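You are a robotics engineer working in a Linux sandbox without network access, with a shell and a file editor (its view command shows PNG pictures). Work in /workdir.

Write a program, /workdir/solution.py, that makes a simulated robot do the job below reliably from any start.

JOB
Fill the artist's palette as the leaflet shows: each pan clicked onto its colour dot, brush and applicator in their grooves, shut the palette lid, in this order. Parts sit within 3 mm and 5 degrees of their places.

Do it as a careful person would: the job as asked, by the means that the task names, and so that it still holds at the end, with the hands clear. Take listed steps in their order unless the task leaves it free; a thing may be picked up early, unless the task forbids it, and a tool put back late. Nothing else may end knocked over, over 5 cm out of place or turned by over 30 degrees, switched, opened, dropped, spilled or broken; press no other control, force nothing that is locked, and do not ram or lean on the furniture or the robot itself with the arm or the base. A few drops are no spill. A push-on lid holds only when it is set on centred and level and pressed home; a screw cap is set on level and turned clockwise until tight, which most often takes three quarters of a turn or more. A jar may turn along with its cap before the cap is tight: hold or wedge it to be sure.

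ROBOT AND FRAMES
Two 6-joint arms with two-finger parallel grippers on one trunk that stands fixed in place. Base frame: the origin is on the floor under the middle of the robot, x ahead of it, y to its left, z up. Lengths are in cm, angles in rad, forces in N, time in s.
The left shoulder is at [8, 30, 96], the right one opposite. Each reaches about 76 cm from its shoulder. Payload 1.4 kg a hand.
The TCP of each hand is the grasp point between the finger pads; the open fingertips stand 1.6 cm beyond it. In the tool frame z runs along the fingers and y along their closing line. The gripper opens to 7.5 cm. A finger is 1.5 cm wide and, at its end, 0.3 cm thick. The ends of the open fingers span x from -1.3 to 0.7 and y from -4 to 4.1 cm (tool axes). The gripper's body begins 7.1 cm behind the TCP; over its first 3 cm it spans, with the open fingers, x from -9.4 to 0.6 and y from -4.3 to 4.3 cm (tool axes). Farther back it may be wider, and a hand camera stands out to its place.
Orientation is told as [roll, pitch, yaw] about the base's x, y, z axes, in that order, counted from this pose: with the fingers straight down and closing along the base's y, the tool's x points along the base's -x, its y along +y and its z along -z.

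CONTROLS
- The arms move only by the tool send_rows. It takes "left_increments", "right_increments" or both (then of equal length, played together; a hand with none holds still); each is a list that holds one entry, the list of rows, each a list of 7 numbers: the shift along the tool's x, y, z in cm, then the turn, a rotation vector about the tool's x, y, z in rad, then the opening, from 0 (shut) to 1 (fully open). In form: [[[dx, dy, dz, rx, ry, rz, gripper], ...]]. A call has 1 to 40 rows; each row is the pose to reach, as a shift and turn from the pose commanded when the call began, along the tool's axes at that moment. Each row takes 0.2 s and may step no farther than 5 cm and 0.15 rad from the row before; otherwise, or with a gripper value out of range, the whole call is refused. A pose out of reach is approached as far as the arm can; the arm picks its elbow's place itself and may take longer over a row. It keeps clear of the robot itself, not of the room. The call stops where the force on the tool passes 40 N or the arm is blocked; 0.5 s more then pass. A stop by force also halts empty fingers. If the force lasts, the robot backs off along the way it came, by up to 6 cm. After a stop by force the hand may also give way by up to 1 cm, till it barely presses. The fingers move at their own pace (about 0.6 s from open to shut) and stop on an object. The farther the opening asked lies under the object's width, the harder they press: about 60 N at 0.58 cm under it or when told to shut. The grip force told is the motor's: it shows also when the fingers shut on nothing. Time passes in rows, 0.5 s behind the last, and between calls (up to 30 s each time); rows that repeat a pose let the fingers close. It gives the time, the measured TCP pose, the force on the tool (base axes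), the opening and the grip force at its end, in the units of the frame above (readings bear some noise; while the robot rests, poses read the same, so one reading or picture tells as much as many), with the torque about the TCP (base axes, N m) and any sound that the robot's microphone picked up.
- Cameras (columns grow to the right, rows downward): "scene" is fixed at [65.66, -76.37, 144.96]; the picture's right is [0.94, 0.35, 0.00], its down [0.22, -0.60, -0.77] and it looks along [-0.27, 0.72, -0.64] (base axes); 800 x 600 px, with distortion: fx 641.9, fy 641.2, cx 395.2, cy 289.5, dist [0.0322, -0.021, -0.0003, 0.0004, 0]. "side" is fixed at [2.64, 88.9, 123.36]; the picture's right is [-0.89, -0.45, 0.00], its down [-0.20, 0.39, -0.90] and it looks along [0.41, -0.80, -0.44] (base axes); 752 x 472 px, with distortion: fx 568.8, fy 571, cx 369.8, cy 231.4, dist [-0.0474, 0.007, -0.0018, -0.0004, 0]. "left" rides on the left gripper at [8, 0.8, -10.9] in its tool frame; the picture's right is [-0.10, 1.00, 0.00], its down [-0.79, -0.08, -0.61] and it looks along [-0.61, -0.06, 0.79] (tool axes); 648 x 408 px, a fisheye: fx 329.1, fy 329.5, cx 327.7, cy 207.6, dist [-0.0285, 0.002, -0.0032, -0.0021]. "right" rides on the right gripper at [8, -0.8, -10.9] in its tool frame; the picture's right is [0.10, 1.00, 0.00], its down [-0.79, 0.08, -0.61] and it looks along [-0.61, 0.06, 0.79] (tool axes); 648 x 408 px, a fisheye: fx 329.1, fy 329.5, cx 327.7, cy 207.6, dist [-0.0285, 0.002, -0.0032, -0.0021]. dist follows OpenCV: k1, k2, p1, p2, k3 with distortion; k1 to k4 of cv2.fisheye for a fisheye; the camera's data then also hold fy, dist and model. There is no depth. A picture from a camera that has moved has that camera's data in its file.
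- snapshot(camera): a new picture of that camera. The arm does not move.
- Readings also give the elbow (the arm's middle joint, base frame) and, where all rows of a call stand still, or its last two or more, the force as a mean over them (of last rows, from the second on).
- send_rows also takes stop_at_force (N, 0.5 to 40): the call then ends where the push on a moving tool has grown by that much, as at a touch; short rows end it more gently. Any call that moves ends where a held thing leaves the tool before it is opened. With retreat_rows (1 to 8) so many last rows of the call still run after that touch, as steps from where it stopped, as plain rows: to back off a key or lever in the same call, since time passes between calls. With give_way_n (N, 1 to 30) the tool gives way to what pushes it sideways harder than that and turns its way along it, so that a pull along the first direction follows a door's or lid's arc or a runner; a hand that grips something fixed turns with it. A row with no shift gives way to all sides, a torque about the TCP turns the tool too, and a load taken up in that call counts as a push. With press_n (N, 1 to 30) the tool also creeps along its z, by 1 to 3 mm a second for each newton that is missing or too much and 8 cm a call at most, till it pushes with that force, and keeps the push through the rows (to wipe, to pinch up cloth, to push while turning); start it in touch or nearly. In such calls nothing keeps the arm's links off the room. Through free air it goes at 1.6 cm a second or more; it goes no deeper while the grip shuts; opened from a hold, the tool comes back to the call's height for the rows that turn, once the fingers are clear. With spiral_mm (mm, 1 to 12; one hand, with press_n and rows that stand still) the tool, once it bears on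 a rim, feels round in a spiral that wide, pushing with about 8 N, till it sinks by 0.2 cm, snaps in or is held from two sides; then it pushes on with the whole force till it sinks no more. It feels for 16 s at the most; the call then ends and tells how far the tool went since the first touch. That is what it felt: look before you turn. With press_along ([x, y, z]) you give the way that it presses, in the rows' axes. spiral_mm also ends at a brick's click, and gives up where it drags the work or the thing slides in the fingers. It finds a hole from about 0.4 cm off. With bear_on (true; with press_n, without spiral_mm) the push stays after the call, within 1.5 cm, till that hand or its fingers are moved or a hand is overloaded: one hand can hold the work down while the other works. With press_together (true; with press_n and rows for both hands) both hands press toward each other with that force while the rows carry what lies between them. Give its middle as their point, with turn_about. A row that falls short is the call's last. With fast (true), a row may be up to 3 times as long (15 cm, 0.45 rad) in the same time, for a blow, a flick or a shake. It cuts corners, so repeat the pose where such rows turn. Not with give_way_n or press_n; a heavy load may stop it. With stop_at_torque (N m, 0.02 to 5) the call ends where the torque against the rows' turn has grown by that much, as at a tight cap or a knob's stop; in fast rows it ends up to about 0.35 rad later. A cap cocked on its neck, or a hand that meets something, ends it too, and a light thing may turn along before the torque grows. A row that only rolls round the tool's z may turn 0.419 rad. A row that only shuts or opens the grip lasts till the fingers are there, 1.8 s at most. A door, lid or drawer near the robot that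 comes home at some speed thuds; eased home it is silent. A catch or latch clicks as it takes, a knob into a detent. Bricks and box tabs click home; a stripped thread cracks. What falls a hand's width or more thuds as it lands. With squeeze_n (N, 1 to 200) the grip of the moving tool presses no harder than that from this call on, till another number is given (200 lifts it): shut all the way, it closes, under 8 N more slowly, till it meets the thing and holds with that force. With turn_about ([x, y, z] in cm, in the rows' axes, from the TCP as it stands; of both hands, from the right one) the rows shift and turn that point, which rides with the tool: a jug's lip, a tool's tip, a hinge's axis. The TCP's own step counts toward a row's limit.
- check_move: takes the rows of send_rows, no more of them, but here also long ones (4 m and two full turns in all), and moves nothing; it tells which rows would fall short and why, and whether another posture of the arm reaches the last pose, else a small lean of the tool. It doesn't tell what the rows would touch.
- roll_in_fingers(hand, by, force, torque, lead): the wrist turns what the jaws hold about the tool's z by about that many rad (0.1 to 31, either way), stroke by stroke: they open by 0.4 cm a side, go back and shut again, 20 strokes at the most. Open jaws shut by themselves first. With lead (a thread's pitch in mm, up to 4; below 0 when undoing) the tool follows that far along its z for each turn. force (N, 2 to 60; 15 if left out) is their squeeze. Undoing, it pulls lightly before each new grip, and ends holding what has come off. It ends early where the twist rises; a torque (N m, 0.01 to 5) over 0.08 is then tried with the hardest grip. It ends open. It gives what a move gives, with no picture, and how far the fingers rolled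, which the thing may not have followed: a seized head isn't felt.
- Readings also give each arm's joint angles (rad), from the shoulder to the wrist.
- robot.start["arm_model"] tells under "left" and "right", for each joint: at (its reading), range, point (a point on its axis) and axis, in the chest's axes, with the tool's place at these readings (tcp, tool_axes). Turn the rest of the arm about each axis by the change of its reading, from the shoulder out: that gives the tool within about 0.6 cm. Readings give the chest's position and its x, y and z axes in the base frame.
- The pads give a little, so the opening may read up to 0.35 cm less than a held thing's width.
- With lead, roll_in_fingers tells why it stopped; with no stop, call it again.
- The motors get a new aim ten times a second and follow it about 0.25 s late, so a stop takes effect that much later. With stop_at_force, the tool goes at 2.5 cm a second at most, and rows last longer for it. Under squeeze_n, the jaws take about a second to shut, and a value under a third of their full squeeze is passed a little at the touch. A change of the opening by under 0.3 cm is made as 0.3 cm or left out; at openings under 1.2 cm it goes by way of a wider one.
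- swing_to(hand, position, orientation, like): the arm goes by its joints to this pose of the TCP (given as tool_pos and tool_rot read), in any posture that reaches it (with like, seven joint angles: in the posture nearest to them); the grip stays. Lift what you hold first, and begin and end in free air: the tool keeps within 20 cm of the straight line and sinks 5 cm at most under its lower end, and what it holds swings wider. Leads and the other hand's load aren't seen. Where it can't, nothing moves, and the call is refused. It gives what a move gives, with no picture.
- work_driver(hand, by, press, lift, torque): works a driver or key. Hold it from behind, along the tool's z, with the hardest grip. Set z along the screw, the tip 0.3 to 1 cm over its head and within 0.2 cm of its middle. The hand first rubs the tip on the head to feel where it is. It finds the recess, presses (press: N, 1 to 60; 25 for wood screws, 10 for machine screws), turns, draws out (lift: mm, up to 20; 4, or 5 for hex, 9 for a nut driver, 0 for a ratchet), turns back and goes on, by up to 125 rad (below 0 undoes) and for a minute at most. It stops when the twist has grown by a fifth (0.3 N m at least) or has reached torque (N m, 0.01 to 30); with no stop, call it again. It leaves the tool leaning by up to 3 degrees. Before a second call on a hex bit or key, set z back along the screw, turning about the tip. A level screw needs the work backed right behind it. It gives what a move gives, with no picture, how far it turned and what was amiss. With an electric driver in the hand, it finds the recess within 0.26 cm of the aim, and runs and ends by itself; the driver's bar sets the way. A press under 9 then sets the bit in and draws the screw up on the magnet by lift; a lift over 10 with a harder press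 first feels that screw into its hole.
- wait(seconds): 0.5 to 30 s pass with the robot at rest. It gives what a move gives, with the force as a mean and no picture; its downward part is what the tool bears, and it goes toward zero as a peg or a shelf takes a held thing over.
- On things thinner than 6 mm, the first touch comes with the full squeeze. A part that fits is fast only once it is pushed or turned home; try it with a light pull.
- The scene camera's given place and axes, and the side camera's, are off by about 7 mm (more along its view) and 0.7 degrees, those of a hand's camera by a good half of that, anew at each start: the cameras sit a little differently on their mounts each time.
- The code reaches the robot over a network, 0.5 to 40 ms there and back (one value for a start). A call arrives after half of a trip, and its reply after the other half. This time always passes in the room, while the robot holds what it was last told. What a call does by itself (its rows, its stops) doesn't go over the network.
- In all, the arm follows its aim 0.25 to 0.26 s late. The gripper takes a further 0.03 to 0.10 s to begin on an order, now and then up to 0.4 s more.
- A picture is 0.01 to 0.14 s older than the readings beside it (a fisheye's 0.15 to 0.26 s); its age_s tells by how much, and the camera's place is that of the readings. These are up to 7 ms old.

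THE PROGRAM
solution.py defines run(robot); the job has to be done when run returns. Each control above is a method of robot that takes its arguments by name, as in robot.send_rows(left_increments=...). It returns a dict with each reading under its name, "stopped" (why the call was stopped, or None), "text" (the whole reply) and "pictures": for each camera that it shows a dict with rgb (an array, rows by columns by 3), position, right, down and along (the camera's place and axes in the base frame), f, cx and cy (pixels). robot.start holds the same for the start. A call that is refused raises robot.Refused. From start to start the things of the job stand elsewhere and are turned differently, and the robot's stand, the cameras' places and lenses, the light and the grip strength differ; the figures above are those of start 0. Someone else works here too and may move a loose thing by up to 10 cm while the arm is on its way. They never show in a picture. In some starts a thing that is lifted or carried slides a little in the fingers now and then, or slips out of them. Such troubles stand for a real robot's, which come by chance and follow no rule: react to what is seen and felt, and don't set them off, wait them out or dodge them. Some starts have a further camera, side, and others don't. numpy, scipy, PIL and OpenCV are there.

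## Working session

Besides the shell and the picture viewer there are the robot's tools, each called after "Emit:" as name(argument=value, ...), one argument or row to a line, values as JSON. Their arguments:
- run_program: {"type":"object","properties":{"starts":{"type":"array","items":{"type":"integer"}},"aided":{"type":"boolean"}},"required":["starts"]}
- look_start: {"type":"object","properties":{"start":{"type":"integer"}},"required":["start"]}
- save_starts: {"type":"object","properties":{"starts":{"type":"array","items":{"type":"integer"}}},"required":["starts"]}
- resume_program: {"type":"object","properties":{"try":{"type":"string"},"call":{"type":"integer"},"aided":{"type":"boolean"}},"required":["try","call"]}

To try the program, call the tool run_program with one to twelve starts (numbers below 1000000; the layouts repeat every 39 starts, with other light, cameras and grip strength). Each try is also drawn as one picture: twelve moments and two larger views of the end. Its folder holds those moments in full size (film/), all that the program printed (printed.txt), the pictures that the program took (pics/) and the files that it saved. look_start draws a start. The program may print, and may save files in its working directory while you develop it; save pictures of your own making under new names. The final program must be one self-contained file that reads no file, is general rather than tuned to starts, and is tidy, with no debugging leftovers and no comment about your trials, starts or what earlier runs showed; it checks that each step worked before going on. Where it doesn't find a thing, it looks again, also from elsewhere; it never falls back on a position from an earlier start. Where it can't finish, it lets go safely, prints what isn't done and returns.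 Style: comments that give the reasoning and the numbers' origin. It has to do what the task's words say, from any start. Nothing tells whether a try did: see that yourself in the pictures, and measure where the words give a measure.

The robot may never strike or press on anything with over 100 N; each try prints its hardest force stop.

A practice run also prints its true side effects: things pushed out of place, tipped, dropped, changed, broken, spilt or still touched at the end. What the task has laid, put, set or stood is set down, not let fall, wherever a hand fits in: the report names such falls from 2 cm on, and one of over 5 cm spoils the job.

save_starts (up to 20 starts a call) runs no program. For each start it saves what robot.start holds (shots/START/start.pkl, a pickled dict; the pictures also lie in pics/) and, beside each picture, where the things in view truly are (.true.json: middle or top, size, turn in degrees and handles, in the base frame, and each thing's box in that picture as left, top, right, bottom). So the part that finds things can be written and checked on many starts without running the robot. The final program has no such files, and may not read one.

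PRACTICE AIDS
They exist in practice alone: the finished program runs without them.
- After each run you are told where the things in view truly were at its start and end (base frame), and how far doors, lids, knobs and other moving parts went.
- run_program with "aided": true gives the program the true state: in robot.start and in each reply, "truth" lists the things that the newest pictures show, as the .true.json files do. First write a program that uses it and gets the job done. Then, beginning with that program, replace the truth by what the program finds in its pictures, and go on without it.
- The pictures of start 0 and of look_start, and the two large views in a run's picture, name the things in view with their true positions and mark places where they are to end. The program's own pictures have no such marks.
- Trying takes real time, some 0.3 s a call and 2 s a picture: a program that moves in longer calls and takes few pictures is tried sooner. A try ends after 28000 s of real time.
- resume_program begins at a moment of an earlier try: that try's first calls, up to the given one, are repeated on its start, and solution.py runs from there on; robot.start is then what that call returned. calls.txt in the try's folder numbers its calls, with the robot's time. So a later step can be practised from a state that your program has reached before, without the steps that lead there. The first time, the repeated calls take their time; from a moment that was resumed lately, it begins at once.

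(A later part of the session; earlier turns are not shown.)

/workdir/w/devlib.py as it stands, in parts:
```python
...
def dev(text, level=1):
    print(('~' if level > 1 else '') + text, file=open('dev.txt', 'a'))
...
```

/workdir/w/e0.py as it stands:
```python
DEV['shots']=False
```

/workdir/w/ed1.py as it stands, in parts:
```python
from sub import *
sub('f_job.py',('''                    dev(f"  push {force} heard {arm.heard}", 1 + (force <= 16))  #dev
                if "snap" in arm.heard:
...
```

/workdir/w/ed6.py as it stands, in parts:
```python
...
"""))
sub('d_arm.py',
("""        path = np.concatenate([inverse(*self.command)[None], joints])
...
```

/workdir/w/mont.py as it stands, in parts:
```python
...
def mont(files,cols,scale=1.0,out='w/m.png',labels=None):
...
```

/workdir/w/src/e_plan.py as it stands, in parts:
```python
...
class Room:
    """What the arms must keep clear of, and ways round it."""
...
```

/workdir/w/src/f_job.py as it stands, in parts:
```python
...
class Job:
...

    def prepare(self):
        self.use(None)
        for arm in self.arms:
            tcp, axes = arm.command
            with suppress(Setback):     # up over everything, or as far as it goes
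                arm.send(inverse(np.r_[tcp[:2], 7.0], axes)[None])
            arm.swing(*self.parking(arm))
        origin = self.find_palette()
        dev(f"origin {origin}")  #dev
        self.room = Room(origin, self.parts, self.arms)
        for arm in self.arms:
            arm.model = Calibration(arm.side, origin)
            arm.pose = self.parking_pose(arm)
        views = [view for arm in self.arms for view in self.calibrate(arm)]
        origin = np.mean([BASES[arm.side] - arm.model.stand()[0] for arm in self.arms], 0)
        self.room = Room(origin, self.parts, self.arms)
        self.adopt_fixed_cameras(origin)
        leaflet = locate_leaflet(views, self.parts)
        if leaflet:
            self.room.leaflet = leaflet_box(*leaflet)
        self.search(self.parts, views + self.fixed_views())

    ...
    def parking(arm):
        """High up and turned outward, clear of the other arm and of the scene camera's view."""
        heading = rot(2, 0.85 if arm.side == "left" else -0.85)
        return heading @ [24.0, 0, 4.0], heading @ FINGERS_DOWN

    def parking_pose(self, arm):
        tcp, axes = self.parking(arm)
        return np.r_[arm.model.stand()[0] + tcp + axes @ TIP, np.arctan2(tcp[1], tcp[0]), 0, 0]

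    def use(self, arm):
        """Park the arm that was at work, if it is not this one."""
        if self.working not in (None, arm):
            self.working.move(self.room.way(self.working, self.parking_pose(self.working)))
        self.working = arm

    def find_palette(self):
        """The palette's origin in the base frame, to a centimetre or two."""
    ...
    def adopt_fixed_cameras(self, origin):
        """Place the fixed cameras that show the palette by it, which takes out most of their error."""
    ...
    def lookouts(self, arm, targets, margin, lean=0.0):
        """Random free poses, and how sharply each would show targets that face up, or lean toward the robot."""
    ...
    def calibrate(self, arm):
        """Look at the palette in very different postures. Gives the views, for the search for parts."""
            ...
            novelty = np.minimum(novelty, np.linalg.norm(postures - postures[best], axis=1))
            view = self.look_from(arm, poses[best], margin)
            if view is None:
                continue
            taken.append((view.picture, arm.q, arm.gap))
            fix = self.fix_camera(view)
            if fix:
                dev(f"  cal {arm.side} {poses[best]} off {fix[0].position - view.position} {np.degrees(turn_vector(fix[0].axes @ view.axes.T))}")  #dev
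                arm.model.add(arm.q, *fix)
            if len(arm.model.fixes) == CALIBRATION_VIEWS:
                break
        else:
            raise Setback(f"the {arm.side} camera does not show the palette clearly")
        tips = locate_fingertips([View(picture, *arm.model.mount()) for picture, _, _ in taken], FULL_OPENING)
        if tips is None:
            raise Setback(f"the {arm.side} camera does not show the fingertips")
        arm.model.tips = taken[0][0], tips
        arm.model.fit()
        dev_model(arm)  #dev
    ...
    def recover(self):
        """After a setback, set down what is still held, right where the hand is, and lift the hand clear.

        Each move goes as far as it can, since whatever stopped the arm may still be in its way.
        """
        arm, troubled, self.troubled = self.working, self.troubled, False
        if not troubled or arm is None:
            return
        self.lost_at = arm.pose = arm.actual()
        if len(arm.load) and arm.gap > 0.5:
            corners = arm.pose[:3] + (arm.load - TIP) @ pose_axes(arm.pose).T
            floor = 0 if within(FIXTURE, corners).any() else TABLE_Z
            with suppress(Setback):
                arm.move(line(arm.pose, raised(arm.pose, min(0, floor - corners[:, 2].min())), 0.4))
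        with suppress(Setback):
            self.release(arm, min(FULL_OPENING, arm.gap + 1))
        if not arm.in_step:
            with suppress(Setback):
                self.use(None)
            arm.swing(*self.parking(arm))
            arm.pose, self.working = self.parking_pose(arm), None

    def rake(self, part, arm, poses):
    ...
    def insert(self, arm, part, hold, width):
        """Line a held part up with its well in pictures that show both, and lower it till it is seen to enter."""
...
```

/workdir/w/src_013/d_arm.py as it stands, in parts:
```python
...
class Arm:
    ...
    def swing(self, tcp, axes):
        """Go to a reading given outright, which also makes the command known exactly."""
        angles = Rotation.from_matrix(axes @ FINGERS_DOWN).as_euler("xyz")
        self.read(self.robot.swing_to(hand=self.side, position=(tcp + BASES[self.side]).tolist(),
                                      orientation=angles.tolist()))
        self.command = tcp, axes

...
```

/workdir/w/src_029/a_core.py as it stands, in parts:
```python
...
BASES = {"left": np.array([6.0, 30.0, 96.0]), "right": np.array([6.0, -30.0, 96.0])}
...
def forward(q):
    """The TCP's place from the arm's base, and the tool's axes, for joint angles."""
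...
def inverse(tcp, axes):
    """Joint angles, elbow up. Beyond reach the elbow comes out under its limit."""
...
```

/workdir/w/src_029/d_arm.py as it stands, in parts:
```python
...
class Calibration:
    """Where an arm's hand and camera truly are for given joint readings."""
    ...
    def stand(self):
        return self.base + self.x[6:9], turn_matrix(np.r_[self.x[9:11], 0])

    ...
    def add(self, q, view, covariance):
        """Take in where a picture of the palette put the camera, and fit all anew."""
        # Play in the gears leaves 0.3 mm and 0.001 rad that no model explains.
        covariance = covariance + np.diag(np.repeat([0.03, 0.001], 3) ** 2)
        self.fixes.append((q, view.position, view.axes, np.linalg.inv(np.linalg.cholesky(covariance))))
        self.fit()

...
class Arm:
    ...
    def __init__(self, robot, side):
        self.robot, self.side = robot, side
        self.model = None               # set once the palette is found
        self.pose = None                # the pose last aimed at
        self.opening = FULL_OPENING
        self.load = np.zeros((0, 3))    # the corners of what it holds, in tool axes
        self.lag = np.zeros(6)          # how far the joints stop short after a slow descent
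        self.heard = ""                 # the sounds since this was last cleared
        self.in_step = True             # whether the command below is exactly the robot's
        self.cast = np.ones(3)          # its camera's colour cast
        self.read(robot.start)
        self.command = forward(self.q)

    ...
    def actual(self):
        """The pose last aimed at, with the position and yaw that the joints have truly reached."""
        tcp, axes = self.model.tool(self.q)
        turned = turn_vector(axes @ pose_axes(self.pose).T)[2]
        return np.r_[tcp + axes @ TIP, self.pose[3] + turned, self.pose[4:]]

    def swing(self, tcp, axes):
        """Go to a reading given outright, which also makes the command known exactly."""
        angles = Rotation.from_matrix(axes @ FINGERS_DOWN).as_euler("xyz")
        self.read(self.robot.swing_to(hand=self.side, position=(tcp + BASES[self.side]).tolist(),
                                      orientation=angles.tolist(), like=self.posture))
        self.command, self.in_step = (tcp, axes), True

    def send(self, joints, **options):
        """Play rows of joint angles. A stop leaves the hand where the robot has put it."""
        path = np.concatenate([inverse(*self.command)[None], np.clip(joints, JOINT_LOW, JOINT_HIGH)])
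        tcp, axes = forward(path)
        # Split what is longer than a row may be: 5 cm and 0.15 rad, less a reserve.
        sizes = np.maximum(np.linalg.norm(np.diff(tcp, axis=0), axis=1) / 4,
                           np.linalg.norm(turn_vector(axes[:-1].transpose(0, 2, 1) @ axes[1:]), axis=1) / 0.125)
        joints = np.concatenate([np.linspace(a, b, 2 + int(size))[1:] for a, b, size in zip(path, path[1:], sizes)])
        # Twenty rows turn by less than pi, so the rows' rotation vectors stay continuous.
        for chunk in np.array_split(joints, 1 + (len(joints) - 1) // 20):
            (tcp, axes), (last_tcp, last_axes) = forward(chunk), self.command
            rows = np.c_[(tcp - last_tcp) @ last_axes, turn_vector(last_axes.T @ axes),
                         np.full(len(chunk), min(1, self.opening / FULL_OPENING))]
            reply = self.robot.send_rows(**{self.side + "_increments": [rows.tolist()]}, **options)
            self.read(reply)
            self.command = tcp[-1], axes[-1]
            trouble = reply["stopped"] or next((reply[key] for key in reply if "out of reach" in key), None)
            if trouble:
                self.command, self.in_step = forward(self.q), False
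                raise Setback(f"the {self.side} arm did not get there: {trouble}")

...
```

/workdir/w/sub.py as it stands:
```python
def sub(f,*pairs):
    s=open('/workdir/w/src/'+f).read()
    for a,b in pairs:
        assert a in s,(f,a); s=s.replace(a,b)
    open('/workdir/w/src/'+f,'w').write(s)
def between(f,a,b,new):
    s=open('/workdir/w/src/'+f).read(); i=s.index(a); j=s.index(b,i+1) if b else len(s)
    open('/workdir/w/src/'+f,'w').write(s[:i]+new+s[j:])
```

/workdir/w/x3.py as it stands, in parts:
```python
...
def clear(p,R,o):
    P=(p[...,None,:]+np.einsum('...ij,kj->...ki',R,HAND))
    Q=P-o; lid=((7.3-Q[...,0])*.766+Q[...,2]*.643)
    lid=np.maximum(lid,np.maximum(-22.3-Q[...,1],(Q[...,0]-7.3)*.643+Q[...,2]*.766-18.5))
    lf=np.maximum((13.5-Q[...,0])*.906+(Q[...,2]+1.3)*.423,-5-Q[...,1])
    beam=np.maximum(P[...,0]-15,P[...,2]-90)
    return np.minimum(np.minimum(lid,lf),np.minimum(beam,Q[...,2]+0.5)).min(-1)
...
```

View /workdir/w/m.png

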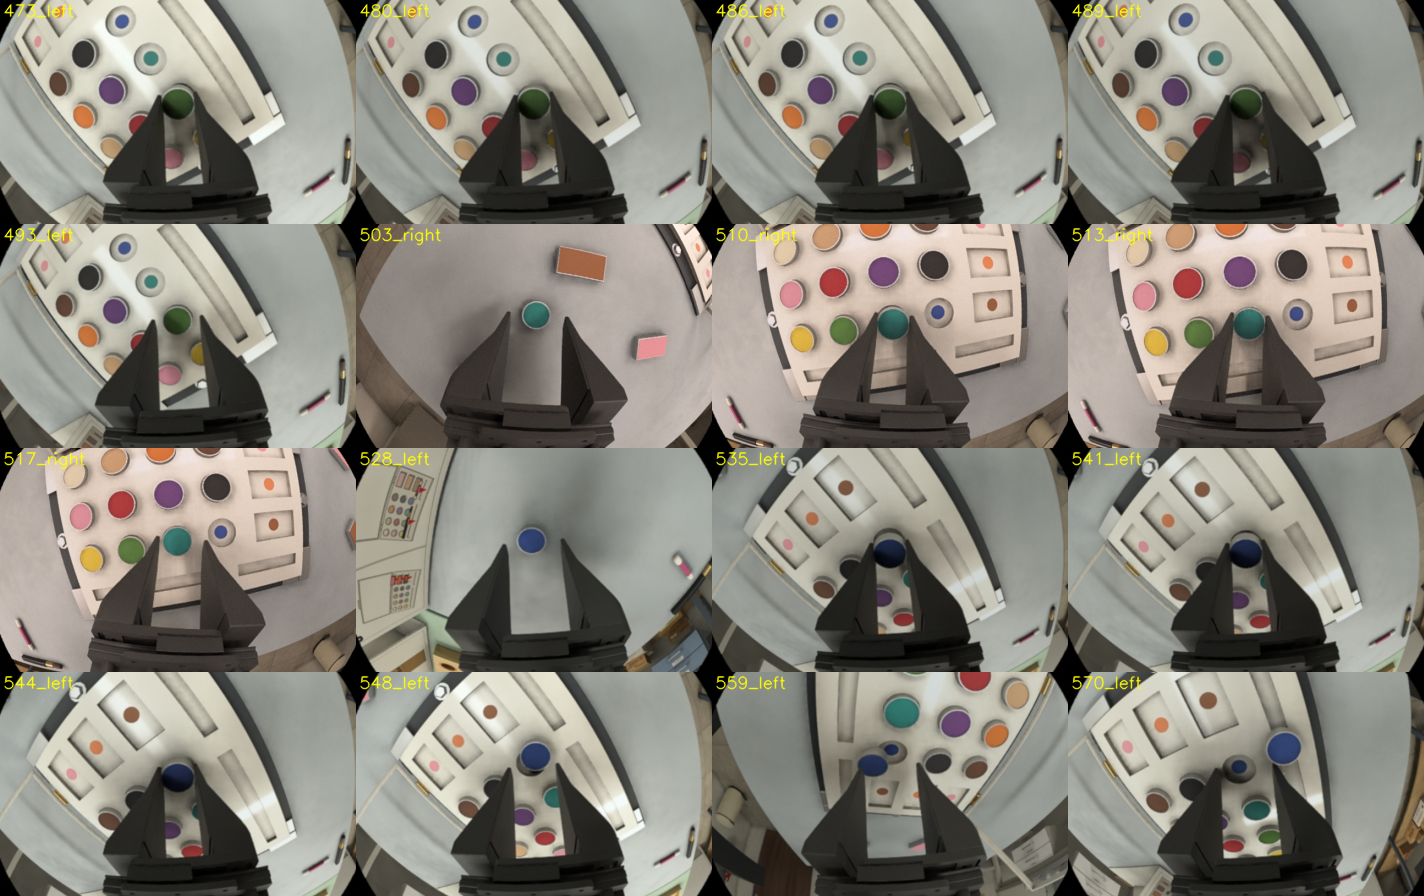

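```bash
cd /workdir; python - <<'E'
import sys,glob; sys.path.insert(0,'w')
from mont import *
F=sorted(glob.glob('runs/031_start202/pics/*_left.png')+glob.glob('runs/031_start202/pics/*_right.png'),key=lambda f:int(f.split('/')[-1].split('_')[0]))
sel=F[92:104]
mont([cv2.imread(f)[70:290,210:450] for f in sel],4,1.5,labels=[f.split('/')[-1][:-4] for f in sel])
E
```

```text
(no output)
```

View /workdir/w/m.png

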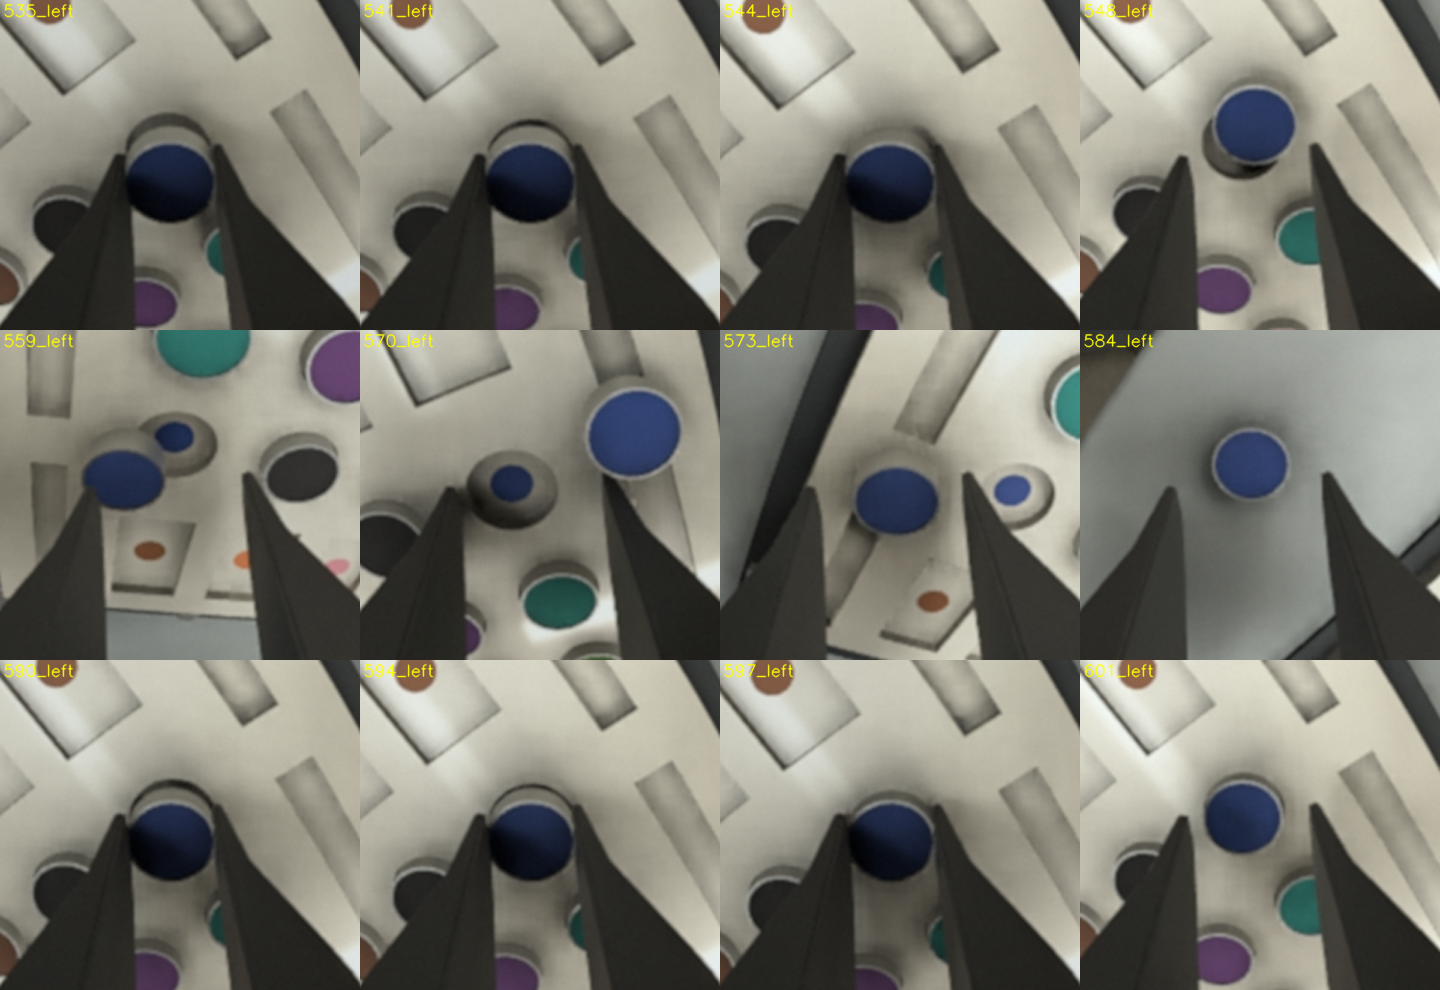

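```bash
cd /workdir/w; cat > ed2.py <<'E'
from sub import *
between('f_job.py','    def prepare(self):','        self.adopt_fixed_cameras(origin)','''    def prepare(self):
        self.use(None)
        for arm in self.arms:
            self.swing_to_parking(arm)
        origin, views = self.find_palette(), []
        dev(f"origin {origin}")  #dev
        for arm in self.arms:           # the second arm sets out from what the first has found
            self.room = Room(origin, self.parts, self.arms)
            arm.model = Calibration(arm.side, origin)
            arm.pose = self.parking_pose(arm)
            views += self.calibrate(arm)
            origin = BASES[arm.side] - arm.model.stand()[0]
        origin = np.mean([BASES[arm.side] - arm.model.stand()[0] for arm in self.arms], 0)
        self.room = Room(origin, self.parts, self.arms)
''')
sub('f_job.py',('''    def use(self, arm):
''','''    def swing_to_parking(self, arm):
        """Park an arm without a plan: up over everything, or as far as it goes, then by the robot's own swing."""
        tcp, axes = arm.command
        with suppress(Setback):
            arm.send(inverse(np.r_[tcp[:2], 7.0], axes)[None])
        arm.swing(*self.parking(arm))

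    def use(self, arm):
'''),
('''                arm.model.add(arm.q, *fix)
''','''                arm.model.add(arm.q, *fix)
                arm.pose = arm.actual()
'''),
('''        """After a setback, set down what is still held, right where the hand is, and lift the hand clear.
''','''        """After a setback, set down what is still held, right where the hand is, and park the arm.
'''),
('''        if not arm.in_step:
            with suppress(Setback):
                self.use(None)
            arm.swing(*self.parking(arm))
            arm.pose, self.working = self.parking_pose(arm), None
''','''        with suppress(Setback):
            self.use(None)
        self.swing_to_parking(arm)
        arm.pose, self.working = self.parking_pose(arm), None
'''))
sub('d_arm.py',('''        self.in_step = True             # whether the command below is exactly the robot's
''',''),('self.command, self.in_step = (tcp, axes), True','self.command = tcp, axes'),('self.command, self.in_step = forward(self.q), False','self.command = forward(self.q)'))
E
python ed2.py; grep -n "in_step\|self.working" src/*.py
```

```text
src/f_job.py:17:        self.working = None             # the arm that is out of its parking place
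src/f_job.py:64:        if self.working not in (None, arm):
src/f_job.py:65:            self.working.move(self.room.way(self.working, self.parking_pose(self.working)))
src/f_job.py:66:        self.working = arm
src/f_job.py:240:            gains = {arm: chance(sharp) @ unseen * (1.2 if arm is self.working else 1)
src/f_job.py:313:        arm = self.working
src/f_job.py:368:        arm, troubled, self.troubled = self.working, self.troubled, False
src/f_job.py:382:        arm.pose, self.working = self.parking_pose(arm), None
src/f_job.py:611:            self.working = None
src/f_job.py:631:                self.see_lid(self.working or self.arms[0])
```

```bash
cd /workdir/w; python - <<'E'
from sub import *
sub('f_job.py',('''        arm = self.working
        poses, sharp = self.lookouts(arm, np.array([stick''','''        arm = self.working or self.arms[0]
        poses, sharp = self.lookouts(arm, np.array([stick'''))
E
cd ..; python w/build.py dev w/e0.py
```

```text
2198 lines
```

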